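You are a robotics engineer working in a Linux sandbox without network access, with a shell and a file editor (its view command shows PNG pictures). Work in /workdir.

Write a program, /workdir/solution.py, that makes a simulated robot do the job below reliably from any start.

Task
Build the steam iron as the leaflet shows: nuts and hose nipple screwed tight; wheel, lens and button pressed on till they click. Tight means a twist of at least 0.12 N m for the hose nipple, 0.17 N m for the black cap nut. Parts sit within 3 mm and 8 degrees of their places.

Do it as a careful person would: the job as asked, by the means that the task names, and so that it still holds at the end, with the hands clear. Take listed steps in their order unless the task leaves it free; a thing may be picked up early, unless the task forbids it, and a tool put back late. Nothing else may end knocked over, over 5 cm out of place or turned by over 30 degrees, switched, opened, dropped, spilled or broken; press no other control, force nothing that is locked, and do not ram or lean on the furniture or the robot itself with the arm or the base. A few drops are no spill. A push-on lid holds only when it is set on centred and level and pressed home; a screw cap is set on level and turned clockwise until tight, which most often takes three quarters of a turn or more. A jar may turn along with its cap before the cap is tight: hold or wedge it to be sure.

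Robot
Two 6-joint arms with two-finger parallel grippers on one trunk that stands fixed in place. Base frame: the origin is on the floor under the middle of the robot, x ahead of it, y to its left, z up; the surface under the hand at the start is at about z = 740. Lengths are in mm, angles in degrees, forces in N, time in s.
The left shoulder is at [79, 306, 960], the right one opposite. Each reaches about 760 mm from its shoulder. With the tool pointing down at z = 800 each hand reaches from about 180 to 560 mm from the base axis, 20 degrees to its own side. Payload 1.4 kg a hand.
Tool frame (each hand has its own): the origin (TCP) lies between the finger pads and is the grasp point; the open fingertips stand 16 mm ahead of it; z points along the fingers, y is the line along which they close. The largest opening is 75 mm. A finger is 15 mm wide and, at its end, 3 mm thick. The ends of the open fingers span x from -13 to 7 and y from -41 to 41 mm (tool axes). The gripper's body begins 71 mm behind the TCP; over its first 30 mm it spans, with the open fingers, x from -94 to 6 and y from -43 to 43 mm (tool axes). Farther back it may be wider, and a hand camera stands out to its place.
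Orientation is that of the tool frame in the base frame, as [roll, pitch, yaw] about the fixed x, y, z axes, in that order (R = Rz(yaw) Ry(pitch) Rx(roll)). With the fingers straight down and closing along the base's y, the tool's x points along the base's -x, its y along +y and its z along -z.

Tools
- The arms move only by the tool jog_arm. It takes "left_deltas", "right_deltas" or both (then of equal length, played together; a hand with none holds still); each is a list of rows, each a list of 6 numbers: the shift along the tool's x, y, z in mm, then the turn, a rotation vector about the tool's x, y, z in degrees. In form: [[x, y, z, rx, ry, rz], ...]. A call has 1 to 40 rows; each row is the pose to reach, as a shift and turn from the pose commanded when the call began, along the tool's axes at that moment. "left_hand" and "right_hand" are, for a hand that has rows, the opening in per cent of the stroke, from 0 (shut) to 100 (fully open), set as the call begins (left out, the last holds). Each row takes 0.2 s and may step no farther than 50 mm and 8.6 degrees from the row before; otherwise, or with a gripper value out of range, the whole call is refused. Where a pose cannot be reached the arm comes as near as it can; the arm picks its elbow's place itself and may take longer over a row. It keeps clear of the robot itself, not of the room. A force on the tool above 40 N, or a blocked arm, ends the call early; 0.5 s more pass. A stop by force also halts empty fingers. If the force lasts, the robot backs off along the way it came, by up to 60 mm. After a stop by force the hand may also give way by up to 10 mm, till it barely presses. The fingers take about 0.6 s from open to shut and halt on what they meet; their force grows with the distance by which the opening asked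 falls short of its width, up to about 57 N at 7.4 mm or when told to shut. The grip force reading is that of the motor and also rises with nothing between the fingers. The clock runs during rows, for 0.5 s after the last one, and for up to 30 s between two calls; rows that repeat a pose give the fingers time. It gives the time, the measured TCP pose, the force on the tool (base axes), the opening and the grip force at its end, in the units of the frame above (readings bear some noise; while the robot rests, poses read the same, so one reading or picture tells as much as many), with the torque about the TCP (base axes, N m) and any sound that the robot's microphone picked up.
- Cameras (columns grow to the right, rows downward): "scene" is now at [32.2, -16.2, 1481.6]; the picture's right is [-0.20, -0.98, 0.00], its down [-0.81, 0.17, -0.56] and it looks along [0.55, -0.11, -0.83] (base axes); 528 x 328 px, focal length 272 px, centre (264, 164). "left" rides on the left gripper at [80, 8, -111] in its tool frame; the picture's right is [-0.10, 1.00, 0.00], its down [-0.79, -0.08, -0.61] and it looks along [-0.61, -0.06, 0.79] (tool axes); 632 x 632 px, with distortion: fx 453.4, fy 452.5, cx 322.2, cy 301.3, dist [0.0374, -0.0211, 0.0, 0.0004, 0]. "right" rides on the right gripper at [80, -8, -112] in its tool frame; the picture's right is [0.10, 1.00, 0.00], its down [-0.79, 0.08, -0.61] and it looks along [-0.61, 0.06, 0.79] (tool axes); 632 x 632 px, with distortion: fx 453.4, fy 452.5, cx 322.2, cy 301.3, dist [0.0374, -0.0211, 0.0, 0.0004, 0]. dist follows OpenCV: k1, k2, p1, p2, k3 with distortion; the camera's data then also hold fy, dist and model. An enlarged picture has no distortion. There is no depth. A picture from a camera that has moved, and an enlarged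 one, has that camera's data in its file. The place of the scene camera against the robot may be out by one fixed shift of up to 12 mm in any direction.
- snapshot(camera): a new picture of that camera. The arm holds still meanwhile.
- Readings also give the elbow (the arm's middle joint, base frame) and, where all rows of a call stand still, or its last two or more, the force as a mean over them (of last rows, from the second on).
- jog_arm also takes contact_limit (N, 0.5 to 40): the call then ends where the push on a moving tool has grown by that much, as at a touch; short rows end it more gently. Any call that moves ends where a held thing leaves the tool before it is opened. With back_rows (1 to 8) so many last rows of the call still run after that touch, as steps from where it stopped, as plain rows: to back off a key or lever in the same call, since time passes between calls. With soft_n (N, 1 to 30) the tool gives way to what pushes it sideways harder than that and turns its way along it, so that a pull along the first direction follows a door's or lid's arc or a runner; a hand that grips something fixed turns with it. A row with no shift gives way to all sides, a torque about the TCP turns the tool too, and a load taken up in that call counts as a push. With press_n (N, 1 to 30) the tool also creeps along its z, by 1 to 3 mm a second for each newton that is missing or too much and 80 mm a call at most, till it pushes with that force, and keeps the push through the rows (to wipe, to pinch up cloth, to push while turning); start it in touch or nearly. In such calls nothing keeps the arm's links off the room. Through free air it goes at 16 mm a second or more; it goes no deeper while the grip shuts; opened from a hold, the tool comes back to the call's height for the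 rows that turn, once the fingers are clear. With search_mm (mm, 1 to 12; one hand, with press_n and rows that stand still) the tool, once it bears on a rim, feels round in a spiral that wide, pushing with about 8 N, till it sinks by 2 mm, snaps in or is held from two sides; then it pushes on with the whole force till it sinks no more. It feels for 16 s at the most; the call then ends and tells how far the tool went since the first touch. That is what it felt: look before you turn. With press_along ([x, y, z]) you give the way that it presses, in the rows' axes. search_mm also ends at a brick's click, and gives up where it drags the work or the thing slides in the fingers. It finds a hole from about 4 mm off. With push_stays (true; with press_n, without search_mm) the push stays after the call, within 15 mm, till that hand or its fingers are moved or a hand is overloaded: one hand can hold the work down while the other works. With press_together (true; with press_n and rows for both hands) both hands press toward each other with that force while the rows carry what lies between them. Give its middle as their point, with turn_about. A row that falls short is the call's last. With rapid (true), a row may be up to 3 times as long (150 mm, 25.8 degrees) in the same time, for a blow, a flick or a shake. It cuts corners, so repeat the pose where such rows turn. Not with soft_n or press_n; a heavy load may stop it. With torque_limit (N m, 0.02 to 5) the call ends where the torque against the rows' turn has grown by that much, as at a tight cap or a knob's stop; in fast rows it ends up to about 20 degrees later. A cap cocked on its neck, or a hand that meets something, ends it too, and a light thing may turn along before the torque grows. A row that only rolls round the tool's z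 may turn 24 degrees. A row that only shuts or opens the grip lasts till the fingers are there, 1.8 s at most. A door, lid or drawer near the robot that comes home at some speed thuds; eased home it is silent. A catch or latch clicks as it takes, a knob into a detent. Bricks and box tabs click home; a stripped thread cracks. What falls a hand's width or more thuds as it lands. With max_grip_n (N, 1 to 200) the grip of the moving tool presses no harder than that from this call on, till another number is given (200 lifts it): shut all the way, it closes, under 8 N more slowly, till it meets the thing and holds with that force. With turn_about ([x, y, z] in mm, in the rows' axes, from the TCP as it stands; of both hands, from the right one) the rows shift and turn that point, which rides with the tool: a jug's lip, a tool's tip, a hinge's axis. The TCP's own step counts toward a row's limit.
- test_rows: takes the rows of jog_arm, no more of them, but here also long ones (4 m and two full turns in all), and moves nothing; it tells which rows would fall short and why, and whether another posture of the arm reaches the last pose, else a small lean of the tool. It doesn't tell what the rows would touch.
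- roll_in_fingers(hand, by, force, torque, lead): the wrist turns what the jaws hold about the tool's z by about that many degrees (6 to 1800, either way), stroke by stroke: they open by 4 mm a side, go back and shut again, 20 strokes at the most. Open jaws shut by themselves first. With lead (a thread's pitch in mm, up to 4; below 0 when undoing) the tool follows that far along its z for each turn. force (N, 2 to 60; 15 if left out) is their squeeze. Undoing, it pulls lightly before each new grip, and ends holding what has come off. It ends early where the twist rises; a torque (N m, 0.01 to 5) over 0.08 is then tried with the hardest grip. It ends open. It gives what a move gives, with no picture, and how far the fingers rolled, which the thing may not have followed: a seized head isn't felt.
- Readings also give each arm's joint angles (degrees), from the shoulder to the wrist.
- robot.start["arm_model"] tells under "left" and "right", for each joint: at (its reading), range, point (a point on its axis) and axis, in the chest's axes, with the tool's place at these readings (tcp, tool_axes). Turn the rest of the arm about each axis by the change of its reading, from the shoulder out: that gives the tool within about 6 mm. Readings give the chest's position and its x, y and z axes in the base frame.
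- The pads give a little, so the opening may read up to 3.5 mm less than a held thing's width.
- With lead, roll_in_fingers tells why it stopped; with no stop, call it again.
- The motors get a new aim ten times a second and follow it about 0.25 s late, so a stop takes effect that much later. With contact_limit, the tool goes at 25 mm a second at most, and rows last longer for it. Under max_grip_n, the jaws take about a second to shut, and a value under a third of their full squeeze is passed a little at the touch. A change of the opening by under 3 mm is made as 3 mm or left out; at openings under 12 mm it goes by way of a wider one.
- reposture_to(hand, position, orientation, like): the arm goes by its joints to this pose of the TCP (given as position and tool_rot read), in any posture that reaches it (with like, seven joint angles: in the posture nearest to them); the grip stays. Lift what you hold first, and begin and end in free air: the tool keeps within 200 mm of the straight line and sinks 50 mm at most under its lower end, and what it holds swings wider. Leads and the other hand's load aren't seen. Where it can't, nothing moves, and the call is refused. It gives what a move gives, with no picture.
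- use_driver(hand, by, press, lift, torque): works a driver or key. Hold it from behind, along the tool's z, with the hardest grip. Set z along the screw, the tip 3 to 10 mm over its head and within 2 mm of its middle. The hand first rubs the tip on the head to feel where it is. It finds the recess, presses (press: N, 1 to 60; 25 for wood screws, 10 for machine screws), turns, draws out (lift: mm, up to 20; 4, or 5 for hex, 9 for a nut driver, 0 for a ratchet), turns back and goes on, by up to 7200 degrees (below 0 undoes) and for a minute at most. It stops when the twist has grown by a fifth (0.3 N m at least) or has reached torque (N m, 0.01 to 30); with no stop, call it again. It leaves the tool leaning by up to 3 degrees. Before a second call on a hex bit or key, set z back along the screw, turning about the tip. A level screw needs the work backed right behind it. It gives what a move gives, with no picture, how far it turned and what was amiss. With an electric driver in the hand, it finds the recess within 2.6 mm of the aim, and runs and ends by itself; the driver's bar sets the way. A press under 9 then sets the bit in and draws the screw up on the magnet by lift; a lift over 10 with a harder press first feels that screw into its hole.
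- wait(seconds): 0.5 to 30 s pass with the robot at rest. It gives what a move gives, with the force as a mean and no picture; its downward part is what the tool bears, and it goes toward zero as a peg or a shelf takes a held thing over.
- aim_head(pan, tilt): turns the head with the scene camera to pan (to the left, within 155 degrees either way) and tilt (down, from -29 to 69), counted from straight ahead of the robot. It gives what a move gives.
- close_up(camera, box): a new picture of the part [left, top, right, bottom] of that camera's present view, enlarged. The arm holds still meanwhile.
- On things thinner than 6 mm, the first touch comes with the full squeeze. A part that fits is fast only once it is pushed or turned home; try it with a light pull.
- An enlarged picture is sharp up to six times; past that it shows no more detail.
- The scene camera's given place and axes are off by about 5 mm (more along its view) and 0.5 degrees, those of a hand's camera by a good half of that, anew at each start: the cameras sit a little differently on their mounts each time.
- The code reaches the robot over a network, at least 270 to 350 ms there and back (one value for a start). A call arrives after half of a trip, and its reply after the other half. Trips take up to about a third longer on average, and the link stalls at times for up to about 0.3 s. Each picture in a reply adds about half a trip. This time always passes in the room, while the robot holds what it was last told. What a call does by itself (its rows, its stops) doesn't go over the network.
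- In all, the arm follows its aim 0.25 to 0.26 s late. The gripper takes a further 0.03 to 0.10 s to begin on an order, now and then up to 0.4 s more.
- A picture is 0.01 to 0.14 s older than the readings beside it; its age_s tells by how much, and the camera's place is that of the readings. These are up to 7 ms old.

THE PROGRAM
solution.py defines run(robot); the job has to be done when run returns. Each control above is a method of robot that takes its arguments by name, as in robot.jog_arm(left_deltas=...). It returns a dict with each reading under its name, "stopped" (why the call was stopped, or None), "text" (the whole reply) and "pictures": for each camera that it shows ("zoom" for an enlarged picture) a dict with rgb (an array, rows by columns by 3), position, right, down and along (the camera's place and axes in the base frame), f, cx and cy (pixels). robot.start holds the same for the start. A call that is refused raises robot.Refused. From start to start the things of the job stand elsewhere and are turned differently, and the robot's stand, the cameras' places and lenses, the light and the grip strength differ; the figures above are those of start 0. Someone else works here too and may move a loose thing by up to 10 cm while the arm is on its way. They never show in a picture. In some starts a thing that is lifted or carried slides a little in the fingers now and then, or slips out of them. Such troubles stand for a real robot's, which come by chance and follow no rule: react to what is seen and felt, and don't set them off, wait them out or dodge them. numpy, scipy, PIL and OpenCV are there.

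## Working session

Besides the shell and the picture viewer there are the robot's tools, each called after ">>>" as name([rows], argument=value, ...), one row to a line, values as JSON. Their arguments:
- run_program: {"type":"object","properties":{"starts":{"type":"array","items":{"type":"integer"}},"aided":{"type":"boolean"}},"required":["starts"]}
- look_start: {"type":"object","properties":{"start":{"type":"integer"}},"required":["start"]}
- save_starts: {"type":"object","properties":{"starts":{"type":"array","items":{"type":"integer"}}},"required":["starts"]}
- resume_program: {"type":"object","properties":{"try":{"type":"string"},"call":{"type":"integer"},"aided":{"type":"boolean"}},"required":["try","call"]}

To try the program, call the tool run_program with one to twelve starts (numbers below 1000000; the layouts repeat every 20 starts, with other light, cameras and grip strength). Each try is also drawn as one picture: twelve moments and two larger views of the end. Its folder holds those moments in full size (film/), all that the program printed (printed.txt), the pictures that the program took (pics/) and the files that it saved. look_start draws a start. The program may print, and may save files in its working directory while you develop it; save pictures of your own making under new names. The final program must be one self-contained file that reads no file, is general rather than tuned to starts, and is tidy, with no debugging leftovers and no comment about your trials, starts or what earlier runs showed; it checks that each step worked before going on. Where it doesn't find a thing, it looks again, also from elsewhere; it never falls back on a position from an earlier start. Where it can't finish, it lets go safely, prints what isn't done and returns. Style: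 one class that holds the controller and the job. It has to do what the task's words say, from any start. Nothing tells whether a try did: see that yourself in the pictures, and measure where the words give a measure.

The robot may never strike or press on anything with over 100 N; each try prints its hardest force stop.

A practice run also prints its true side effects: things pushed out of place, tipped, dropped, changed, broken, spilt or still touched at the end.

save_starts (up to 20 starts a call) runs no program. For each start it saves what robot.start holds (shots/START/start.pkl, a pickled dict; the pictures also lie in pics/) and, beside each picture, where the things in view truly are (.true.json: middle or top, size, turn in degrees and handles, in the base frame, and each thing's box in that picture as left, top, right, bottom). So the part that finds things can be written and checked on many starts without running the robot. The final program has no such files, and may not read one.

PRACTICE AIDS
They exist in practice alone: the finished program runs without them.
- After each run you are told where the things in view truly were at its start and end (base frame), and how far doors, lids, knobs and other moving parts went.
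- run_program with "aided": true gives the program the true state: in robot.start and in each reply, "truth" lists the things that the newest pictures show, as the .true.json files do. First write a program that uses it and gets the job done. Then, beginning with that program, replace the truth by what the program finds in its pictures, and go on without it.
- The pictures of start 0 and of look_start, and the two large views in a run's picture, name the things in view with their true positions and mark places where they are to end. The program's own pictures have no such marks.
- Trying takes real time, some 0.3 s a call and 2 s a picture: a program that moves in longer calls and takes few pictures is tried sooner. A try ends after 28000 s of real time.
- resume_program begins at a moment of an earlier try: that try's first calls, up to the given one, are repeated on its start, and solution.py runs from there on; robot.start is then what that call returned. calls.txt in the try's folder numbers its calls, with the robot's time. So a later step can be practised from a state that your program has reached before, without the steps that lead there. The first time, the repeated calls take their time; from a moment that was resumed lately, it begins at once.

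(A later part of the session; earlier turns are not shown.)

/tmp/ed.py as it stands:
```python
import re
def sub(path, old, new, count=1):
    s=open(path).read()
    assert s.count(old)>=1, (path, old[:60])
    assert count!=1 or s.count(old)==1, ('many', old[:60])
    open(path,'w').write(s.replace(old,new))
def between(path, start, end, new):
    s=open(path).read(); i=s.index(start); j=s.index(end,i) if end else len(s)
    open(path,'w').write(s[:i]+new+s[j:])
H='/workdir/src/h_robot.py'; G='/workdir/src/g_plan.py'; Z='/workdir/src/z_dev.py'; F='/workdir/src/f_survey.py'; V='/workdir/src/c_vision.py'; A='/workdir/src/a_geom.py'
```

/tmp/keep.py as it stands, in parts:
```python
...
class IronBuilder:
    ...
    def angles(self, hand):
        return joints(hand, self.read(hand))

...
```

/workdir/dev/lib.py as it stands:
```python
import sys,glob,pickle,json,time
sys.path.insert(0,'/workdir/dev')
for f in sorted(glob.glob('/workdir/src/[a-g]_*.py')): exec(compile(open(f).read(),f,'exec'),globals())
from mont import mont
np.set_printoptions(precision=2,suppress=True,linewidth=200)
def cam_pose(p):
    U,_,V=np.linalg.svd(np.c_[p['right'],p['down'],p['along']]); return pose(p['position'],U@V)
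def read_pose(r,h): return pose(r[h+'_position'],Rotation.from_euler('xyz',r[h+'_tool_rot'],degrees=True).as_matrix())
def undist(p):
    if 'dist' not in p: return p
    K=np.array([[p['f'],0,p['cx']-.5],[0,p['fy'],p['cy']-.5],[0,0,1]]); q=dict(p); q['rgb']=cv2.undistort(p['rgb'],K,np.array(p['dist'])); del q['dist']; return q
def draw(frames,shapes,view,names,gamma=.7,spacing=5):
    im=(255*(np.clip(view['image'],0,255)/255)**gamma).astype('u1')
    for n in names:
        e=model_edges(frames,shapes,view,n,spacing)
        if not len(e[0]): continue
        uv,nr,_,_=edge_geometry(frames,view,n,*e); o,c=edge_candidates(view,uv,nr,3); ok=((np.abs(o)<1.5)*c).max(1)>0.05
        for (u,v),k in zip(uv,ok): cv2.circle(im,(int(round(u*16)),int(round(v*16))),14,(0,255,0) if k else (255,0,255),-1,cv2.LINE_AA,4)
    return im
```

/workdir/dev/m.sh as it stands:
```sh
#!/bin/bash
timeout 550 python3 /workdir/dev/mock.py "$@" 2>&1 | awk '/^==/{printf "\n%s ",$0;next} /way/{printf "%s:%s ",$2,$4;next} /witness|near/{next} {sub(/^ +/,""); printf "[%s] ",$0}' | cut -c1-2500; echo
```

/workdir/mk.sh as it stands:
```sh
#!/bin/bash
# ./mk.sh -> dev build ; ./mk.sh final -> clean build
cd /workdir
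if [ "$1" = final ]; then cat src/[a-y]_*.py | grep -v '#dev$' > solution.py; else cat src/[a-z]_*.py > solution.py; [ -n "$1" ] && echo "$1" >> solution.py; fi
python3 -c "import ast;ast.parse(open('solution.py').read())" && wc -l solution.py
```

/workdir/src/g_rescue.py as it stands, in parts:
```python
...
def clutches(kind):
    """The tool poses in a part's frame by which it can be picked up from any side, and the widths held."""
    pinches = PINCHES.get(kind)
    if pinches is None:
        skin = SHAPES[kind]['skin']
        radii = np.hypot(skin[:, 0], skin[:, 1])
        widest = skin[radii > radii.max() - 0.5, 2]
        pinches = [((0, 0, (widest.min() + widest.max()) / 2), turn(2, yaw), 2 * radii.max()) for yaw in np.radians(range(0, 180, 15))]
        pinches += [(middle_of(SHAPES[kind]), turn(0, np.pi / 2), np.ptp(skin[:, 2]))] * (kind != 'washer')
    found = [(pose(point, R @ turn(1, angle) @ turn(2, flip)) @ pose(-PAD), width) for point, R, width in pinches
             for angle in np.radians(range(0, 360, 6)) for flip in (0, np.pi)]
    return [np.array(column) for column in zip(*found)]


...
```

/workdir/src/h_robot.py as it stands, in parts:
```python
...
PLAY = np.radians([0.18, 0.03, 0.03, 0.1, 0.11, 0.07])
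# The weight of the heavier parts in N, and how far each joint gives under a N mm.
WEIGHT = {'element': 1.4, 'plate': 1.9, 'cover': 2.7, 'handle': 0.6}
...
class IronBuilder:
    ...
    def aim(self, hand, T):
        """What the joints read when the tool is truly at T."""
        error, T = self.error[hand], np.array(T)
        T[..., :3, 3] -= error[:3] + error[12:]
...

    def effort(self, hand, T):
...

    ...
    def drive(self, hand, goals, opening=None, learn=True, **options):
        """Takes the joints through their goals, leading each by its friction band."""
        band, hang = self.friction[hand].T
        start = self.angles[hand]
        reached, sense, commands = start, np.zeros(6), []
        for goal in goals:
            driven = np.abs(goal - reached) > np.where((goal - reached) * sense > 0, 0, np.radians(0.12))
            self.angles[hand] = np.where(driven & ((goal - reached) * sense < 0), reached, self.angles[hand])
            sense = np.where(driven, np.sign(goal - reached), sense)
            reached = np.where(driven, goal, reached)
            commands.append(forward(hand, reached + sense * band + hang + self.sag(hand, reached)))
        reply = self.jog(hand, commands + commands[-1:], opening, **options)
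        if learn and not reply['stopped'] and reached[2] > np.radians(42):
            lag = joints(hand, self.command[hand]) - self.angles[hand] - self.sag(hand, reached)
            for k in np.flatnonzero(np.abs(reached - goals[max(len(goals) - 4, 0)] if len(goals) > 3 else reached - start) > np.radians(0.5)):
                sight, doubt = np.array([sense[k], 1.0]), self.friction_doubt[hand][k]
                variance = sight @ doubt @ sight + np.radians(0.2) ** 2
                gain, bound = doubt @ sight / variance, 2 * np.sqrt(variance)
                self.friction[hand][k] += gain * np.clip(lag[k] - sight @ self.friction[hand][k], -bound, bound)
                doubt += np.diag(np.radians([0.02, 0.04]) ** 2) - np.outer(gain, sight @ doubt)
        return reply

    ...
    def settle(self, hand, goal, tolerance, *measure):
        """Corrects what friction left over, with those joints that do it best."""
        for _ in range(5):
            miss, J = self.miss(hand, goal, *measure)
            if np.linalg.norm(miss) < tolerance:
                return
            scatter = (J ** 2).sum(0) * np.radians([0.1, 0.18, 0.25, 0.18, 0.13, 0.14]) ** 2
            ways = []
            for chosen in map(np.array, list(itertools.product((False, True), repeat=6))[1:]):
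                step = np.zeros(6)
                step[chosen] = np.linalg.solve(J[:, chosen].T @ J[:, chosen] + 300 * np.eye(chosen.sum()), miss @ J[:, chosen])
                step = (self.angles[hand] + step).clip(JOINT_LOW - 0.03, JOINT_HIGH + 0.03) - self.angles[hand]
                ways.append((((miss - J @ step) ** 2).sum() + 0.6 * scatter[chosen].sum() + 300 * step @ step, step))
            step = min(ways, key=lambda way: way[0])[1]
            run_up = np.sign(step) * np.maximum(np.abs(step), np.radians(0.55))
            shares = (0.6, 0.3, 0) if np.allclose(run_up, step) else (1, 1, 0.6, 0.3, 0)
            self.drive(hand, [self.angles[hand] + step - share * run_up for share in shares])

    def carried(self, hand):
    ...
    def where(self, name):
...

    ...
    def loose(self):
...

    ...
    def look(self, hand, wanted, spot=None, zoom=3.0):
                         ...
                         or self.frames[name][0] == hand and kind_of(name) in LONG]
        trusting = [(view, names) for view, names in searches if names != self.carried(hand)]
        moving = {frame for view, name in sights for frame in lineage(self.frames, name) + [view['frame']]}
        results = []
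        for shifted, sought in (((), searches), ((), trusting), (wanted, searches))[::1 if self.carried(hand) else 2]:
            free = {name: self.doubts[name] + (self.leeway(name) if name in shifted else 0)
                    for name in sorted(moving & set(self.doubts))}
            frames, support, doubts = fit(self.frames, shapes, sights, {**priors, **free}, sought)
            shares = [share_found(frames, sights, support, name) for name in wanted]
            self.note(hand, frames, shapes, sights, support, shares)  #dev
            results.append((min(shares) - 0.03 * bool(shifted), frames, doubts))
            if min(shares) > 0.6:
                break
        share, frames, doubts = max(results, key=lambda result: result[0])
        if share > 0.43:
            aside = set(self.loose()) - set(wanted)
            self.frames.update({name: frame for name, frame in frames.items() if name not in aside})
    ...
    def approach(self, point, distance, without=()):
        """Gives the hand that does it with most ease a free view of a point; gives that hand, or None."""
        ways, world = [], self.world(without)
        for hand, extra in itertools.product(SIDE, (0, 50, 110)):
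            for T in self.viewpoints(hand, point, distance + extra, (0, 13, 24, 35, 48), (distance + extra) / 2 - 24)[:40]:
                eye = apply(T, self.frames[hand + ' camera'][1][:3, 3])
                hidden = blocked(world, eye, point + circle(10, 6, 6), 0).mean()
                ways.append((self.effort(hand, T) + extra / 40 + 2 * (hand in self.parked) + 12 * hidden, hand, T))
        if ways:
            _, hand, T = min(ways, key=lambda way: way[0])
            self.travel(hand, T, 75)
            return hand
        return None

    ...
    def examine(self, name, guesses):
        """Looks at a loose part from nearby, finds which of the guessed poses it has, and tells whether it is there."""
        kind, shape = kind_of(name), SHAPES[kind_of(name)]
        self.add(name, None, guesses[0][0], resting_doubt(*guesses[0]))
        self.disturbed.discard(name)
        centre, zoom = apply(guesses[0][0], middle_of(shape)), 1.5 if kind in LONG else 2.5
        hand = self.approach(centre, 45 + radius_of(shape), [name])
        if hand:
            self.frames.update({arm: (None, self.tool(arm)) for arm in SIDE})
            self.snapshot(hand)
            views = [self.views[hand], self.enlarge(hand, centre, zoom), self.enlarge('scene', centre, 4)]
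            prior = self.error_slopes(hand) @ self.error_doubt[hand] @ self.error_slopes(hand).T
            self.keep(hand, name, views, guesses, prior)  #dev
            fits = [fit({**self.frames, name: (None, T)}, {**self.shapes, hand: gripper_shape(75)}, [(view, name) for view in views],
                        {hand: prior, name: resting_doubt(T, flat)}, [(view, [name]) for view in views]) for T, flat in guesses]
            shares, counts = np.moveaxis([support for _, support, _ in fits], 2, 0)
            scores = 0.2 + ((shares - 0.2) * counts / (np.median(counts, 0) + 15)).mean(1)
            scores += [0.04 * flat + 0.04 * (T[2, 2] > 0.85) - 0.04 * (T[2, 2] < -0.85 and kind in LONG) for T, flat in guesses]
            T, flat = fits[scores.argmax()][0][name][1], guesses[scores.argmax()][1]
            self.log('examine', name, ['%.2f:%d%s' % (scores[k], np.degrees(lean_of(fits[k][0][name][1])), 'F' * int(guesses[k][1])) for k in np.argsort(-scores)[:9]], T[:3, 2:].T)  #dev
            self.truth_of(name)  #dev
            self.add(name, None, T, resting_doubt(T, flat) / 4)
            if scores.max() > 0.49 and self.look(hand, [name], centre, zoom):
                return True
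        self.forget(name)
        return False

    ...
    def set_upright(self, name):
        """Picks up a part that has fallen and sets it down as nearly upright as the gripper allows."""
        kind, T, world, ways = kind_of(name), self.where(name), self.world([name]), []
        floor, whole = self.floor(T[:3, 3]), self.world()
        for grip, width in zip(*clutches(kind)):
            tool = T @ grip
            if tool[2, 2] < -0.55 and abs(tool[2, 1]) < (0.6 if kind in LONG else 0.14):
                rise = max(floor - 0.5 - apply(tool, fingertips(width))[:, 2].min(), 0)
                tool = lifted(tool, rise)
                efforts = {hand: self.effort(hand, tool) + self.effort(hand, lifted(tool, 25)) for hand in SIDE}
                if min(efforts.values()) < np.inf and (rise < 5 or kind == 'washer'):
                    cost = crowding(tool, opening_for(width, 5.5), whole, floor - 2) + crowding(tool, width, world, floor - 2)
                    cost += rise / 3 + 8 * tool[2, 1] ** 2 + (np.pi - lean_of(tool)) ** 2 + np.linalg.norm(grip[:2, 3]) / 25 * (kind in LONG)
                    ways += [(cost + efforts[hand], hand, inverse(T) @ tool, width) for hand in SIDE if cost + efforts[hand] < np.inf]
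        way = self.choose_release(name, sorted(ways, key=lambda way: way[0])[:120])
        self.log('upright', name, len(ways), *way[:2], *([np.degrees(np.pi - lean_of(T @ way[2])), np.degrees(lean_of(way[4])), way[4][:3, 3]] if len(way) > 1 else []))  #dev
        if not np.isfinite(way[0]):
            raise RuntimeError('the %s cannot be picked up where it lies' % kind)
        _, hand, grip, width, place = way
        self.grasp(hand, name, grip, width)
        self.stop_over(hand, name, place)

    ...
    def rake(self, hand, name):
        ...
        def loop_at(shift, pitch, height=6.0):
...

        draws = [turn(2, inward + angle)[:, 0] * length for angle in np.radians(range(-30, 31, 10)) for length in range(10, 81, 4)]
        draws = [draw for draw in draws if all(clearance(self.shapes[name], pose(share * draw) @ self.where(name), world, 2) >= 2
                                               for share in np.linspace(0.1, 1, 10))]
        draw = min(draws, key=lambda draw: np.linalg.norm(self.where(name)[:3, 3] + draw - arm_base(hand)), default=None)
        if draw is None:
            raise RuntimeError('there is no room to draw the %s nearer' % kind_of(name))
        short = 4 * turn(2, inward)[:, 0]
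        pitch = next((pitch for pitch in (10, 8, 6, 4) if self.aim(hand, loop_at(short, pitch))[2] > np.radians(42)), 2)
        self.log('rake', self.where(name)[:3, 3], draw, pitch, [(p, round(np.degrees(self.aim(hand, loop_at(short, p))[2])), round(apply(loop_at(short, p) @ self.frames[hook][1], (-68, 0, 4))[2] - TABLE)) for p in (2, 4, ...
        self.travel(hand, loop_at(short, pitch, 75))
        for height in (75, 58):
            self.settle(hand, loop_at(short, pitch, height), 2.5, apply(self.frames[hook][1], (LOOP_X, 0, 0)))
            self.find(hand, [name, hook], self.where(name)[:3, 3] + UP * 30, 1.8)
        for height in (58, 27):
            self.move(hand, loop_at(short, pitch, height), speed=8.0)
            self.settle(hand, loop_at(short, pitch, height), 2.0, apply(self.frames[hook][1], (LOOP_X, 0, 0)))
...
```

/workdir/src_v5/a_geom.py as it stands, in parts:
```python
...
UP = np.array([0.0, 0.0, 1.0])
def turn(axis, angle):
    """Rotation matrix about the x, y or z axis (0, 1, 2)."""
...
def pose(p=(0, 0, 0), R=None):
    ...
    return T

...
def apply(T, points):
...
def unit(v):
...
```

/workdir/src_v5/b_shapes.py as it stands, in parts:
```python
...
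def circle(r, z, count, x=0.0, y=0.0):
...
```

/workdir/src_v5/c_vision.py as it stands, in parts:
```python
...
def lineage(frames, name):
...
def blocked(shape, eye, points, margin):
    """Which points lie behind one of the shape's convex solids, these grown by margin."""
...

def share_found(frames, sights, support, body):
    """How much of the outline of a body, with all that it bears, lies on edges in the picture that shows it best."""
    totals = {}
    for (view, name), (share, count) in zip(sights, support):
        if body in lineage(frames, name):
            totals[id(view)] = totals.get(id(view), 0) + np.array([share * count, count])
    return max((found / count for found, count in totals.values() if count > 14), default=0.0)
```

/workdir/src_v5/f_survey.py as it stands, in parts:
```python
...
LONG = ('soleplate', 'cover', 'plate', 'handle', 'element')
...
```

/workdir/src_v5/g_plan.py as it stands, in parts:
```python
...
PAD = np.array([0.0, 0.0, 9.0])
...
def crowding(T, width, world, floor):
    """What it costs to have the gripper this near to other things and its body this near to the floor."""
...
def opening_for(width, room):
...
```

View /tmp/a.png

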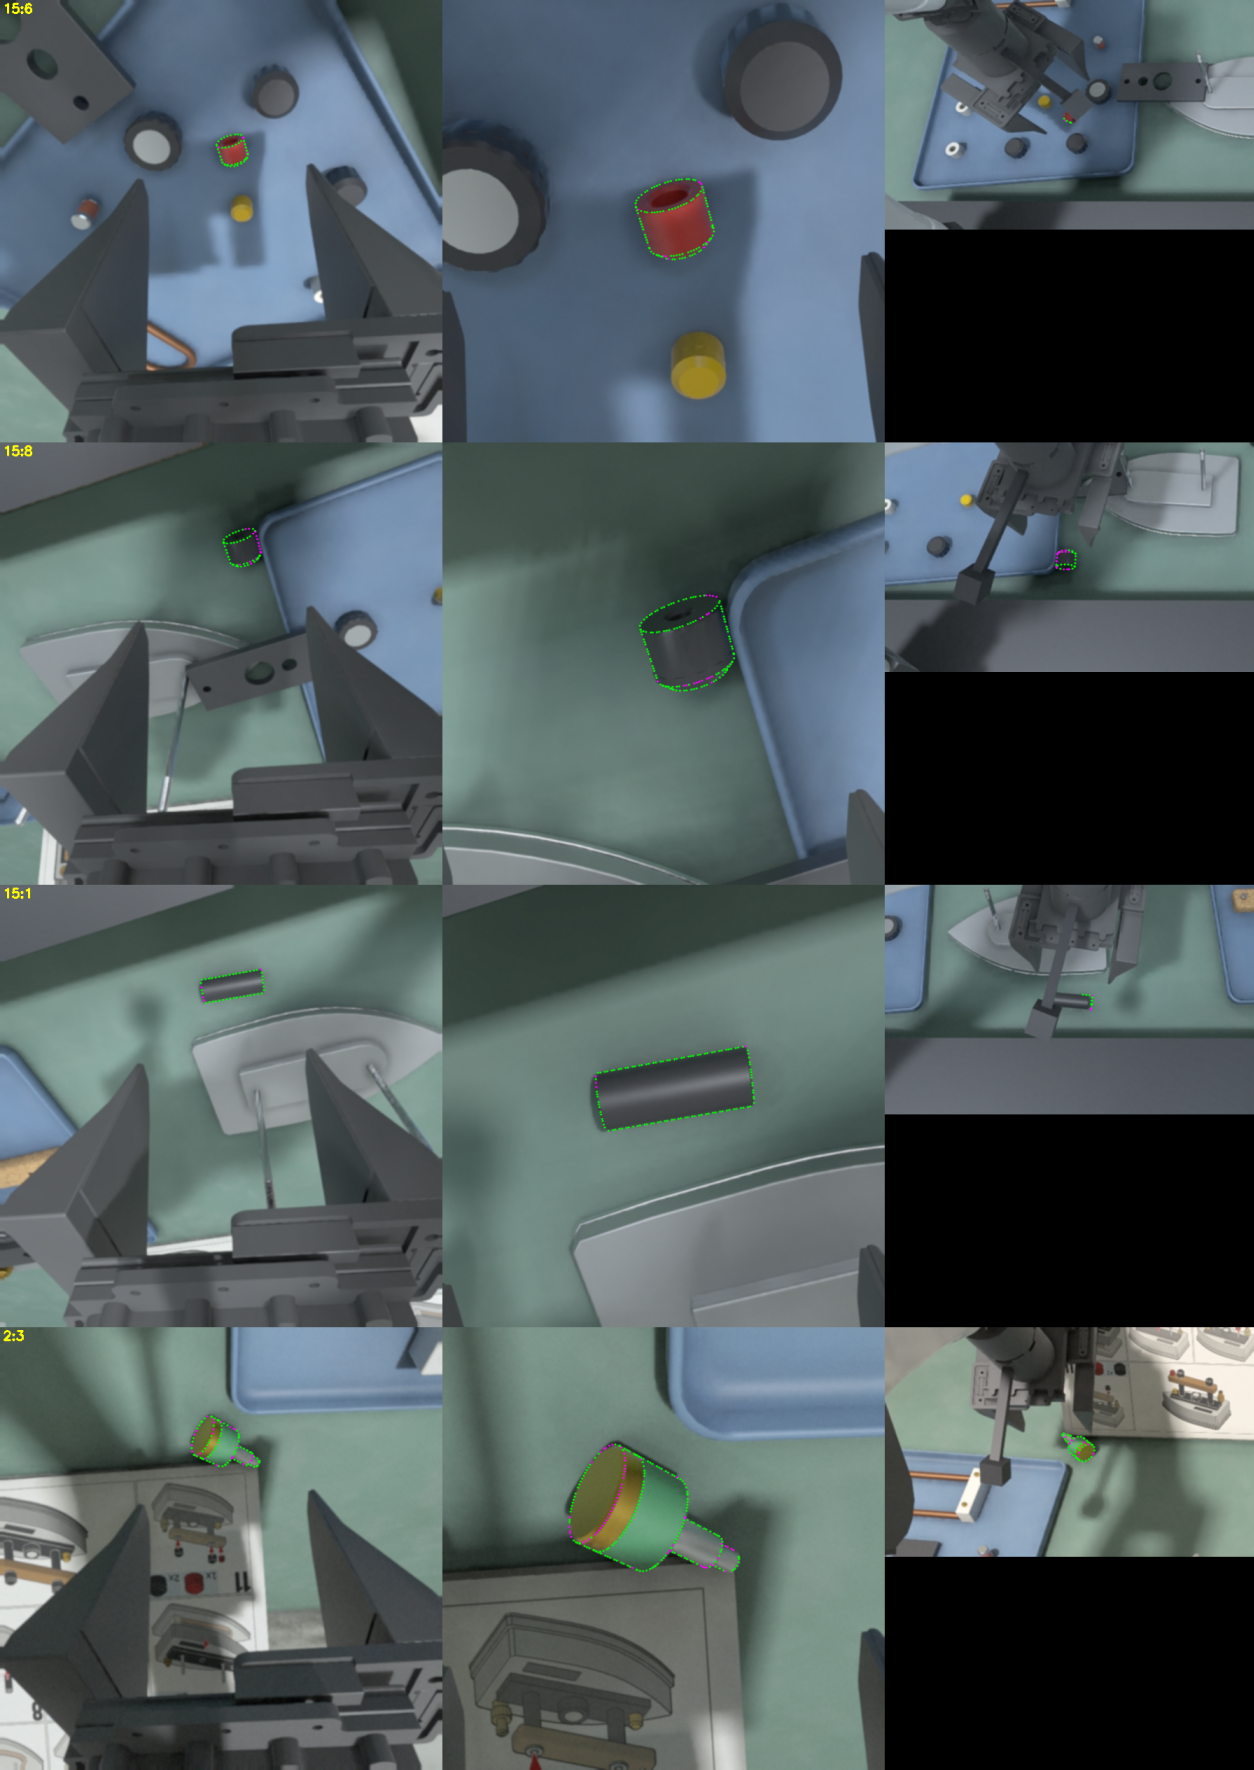

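```bash
cd /workdir/dev; python3 exam.py 0.55 1 20:11:1 20:3:8
```

```text
11 1 plate 1 3.8s [(0.7, 19, False), (0.7, 19, False), (0.7, 19, False), (0.69, 19, False), (0.69, 19, False), (0.69, 19, False)]
3 8 cover 6 6.5s [(0.54, 11, False), (0.5, 29, False), (0.5, 29, False), (0.49, 11, False), (0.48, 12, False), (0.48, 10, False)]
```

View /tmp/a.png

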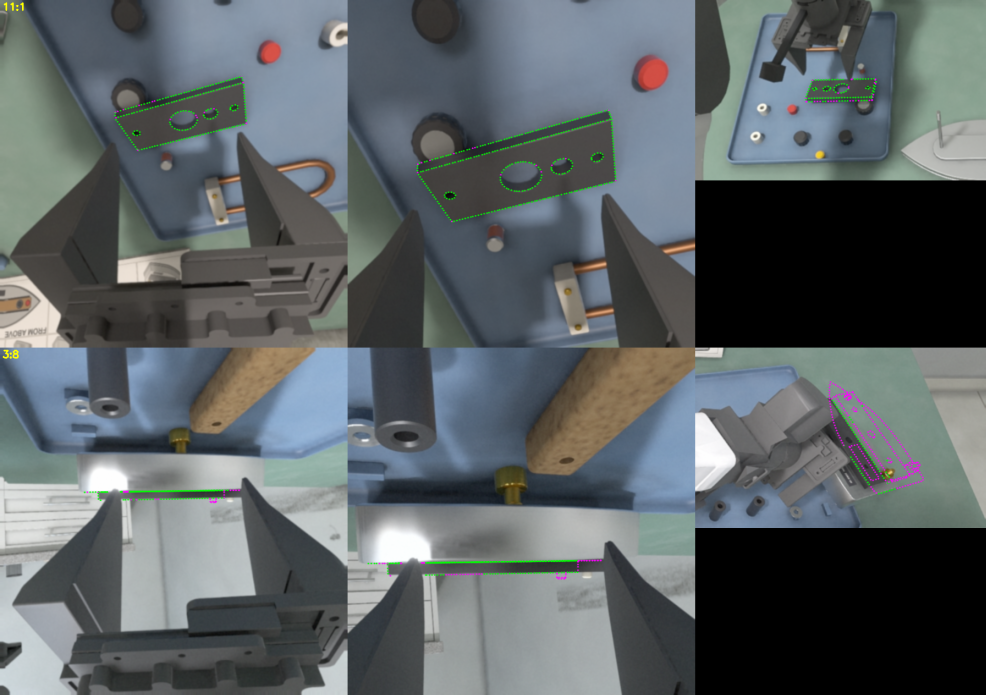

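```bash
cd /workdir && python3 - <<'EOF'
import sys; sys.path.insert(0,'/tmp')
from ed import *
R='/workdir/src/g_rescue.py'
sub(H,'''(0, 13, 24, 35, 48), (distance + extra) / 2 - 24)[:40]:
                eye = apply(T, self.frames[hand + ' camera'][1][:3, 3])
                hidden = blocked(world, eye, point + circle(10, 6, 6), 0).mean()
                ways.append((self.effort(hand, T) + extra / 40 + 2 * (hand in self.parked) + 12 * hidden, hand, T))''','''(-13, 0, 13, 24, 35), (distance + extra) / 2 - 24)[:60]:
                eye = apply(T, self.frames[hand + ' camera'][1][:3, 3])
                hidden, slant = blocked(world, eye, point + circle(10, 6, 6), 0).mean(), max(unit(eye - point)[2] ** -2, 1.25)
                ways.append((self.effort(hand, T) + extra / 40 + 2 * (hand in self.parked) + 12 * hidden + 4 * slant, hand, T))''')
sub(H,"scores.max() > 0.49","scores.max() > 0.53")
sub(R,'''    found = [(pose(point, R @ turn(1, angle) @ turn(2, flip)) @ pose(-PAD), width) for point, R, width in pinches
             for angle in np.radians(range(0, 360, 6)) for flip in (0, np.pi)]
    return''','''    skews = np.radians((0, -12, 12, -24, 24) if kind in LONG else (0,))
    found = [(pose(point, R @ turn(1, angle) @ turn(2, flip) @ turn(0, skew)) @ pose(UP * width / 2 * abs(skew) - PAD),
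              width, 20 * skew ** 2) for point, R, width in pinches
             for angle in np.radians(range(0, 360, 6)) for flip in (0, np.pi) for skew in skews]
    return''')
sub(R,"picked up from any side, and the widths held.","picked up from any side, with widths and costs.")
sub(H,"        for grip, width in zip(*clutches(kind)):","        for grip, width, cost in zip(*clutches(kind)):")
sub(H,"                    cost = crowding(tool, opening_for(width, 5.5), whole, floor - 2) + crowding(tool, width, world, floor - 2)\n",
"                    cost += crowding(tool, opening_for(width, 5.5), whole, floor - 2)\n                    cost += crowding(tool, width, world, floor - 2) if np.isfinite(cost) else 0\n")
sub(V,'''def share_found(frames, sights, support, body):
    """How much of the outline of a body, with all that it bears, lies on edges in the picture that shows it best."""''',
'''def share_found(frames, sights, support, body, camera=None):
    """How much of the outline of a body, with all that it bears, lies on edges in the (camera's) best picture."""''')
sub(V,"        if body in lineage(frames, name):\n            totals","        if body in lineage(frames, name) and camera in (None, view['frame']):\n            totals")
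sub(H,"shares = [share_found(frames, sights, support, name) for name in wanted]",
"shares = [share_found(frames, sights, support, name, hand + ' camera' if name in self.loose() else None)\n                      for name in wanted]")
sub(H,'''        """Corrects what friction left over, with those joints that do it best."""
        for _ in range(5):''','''        """Corrects what friction left over, with those joints that do it best."""
        short = np.zeros(6)
        for _ in range(5):''')
sub(H,'''            self.drive(hand, [self.angles[hand] + step - share * run_up for share in shares])
''','''            end = self.angles[hand] + step + short * (short * step > 0)
            self.drive(hand, [end - share * run_up for share in shares])
            if end[2] < STRETCHED:
                short = np.where(step, end - self.angles[hand], short).clip(-0.02, 0.02)
''')
sub(H,"reached[2] > np.radians(42):\n            lag","reached[2] > STRETCHED:\n            lag")
sub(H,"self.aim(hand, loop_at(short, pitch))[2] > np.radians(42))","self.aim(hand, loop_at(short, pitch))[2] > STRETCHED)")
sub(H,"# The weight of the heavier parts","# With the elbow below this angle the arm follows its command less well.\nSTRETCHED = np.radians(42)\n# The weight of the heavier parts")
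EOF
./mk.sh; python3 dev/exam3.py 20:11:1 20:3:7 20:17:1
```

```text
2512 solution.py
== 11 1
   examine plate 1 ['0.75:18', '0.75:18', '0.75:18', '0.75:18', '0.75:18', '0.75:18', '0.75:18', '0.75:18', '0.75:18'] [[0.32, 0.01, 0.95], [482.55, 223.85, 751.56]]
   truly [([373.0, 13.0, 811.0], 0, -89.0, [740.0, 881.0]), ([488.0, 230.0, 756.0], 19, -88.0, [744.0, 769.0])]
   upright plate 1 188 3.14 left 19.05 19.93 [510.57, 298.74, 764.81]
   grasp left [[-0.09, -0.31, -0.95], [485.44, 225.09, 763.24]] 51.7
   cpu 7
== 3 7
   examine plate 1 ['0.70:17', '0.70:17', '0.70:17', '0.69:17', '0.65:17', '0.65:17', '0.65:17', '0.52:19', '0.51:19'] [[0.3, 0.03, 0.95], [341.95, 83.46, 756.6]]
   truly [([316.0, 62.0, 811.0], 0, -91.0, [740.0, 881.0]), ([433.0, 142.0, 744.0], 0, 20.0, [740.0, 748.0])]
   upright plate 1 78 1.94 left 11.87 0.0 [420.0, 120.0, 740.64]
   grasp left [[-0.21, -0.01, -0.98], [375.85, 91.05, 763.32]] 51.7
   cpu 17
== 17 1
   examine element 0 ['0.77:7', '0.77:7', '0.77:7', '0.77:7', '0.77:7', '0.76:7', '0.76:7', '0.76:7', '0.76:7'] [[-0.0, 0.12, 0.99], [471.47, 265.45, 741.29]]
   truly [([466.0, 280.0, 762.0], 6, -80.0, [742.0, 783.0])]
   upright element 0 117 3.97 left 13.07 0.0 [388.3, 539.38, 740.1]
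   grasp left [[0.02, -0.23, -0.97], [483.96, 202.55, 769.25]] 66.0
   cpu 11
```

```bash
cd /workdir && ./mk.sh && dev/m.sh 6
```

```text
2512 solution.py

== 6 [shift 6.1 right 750 30] [stop inf ] [stop 15.4 left 6 [540.0, 450.0]] [rake [802.3, 211.1, 740.0] [-52.8, 39.6, 0.0] 6 [(2, 56, 19), (4, 50, 16), (6, 43, 13), (8, 33, 10), (10, 14, 7)] 14] [stop 12.4 left 17 [540.0, -150.0]] element:7.7 plate:5.1 fuse:5.5 thermostat:1.7 spacer:1.8 spacer:4.7 cover:inf [stop 26.5 right 105 [570.0, -150.0]] cover:3.5 wheel:1.9 lens:1.2 nipple:2.5 post:0.5 post:0.0 handle:2.3 washer:1.7 washer:1.2 nut:0.6 nut:3.2 button:1.4 [The iron is built.] [cpu 33.803049087524414] 
```

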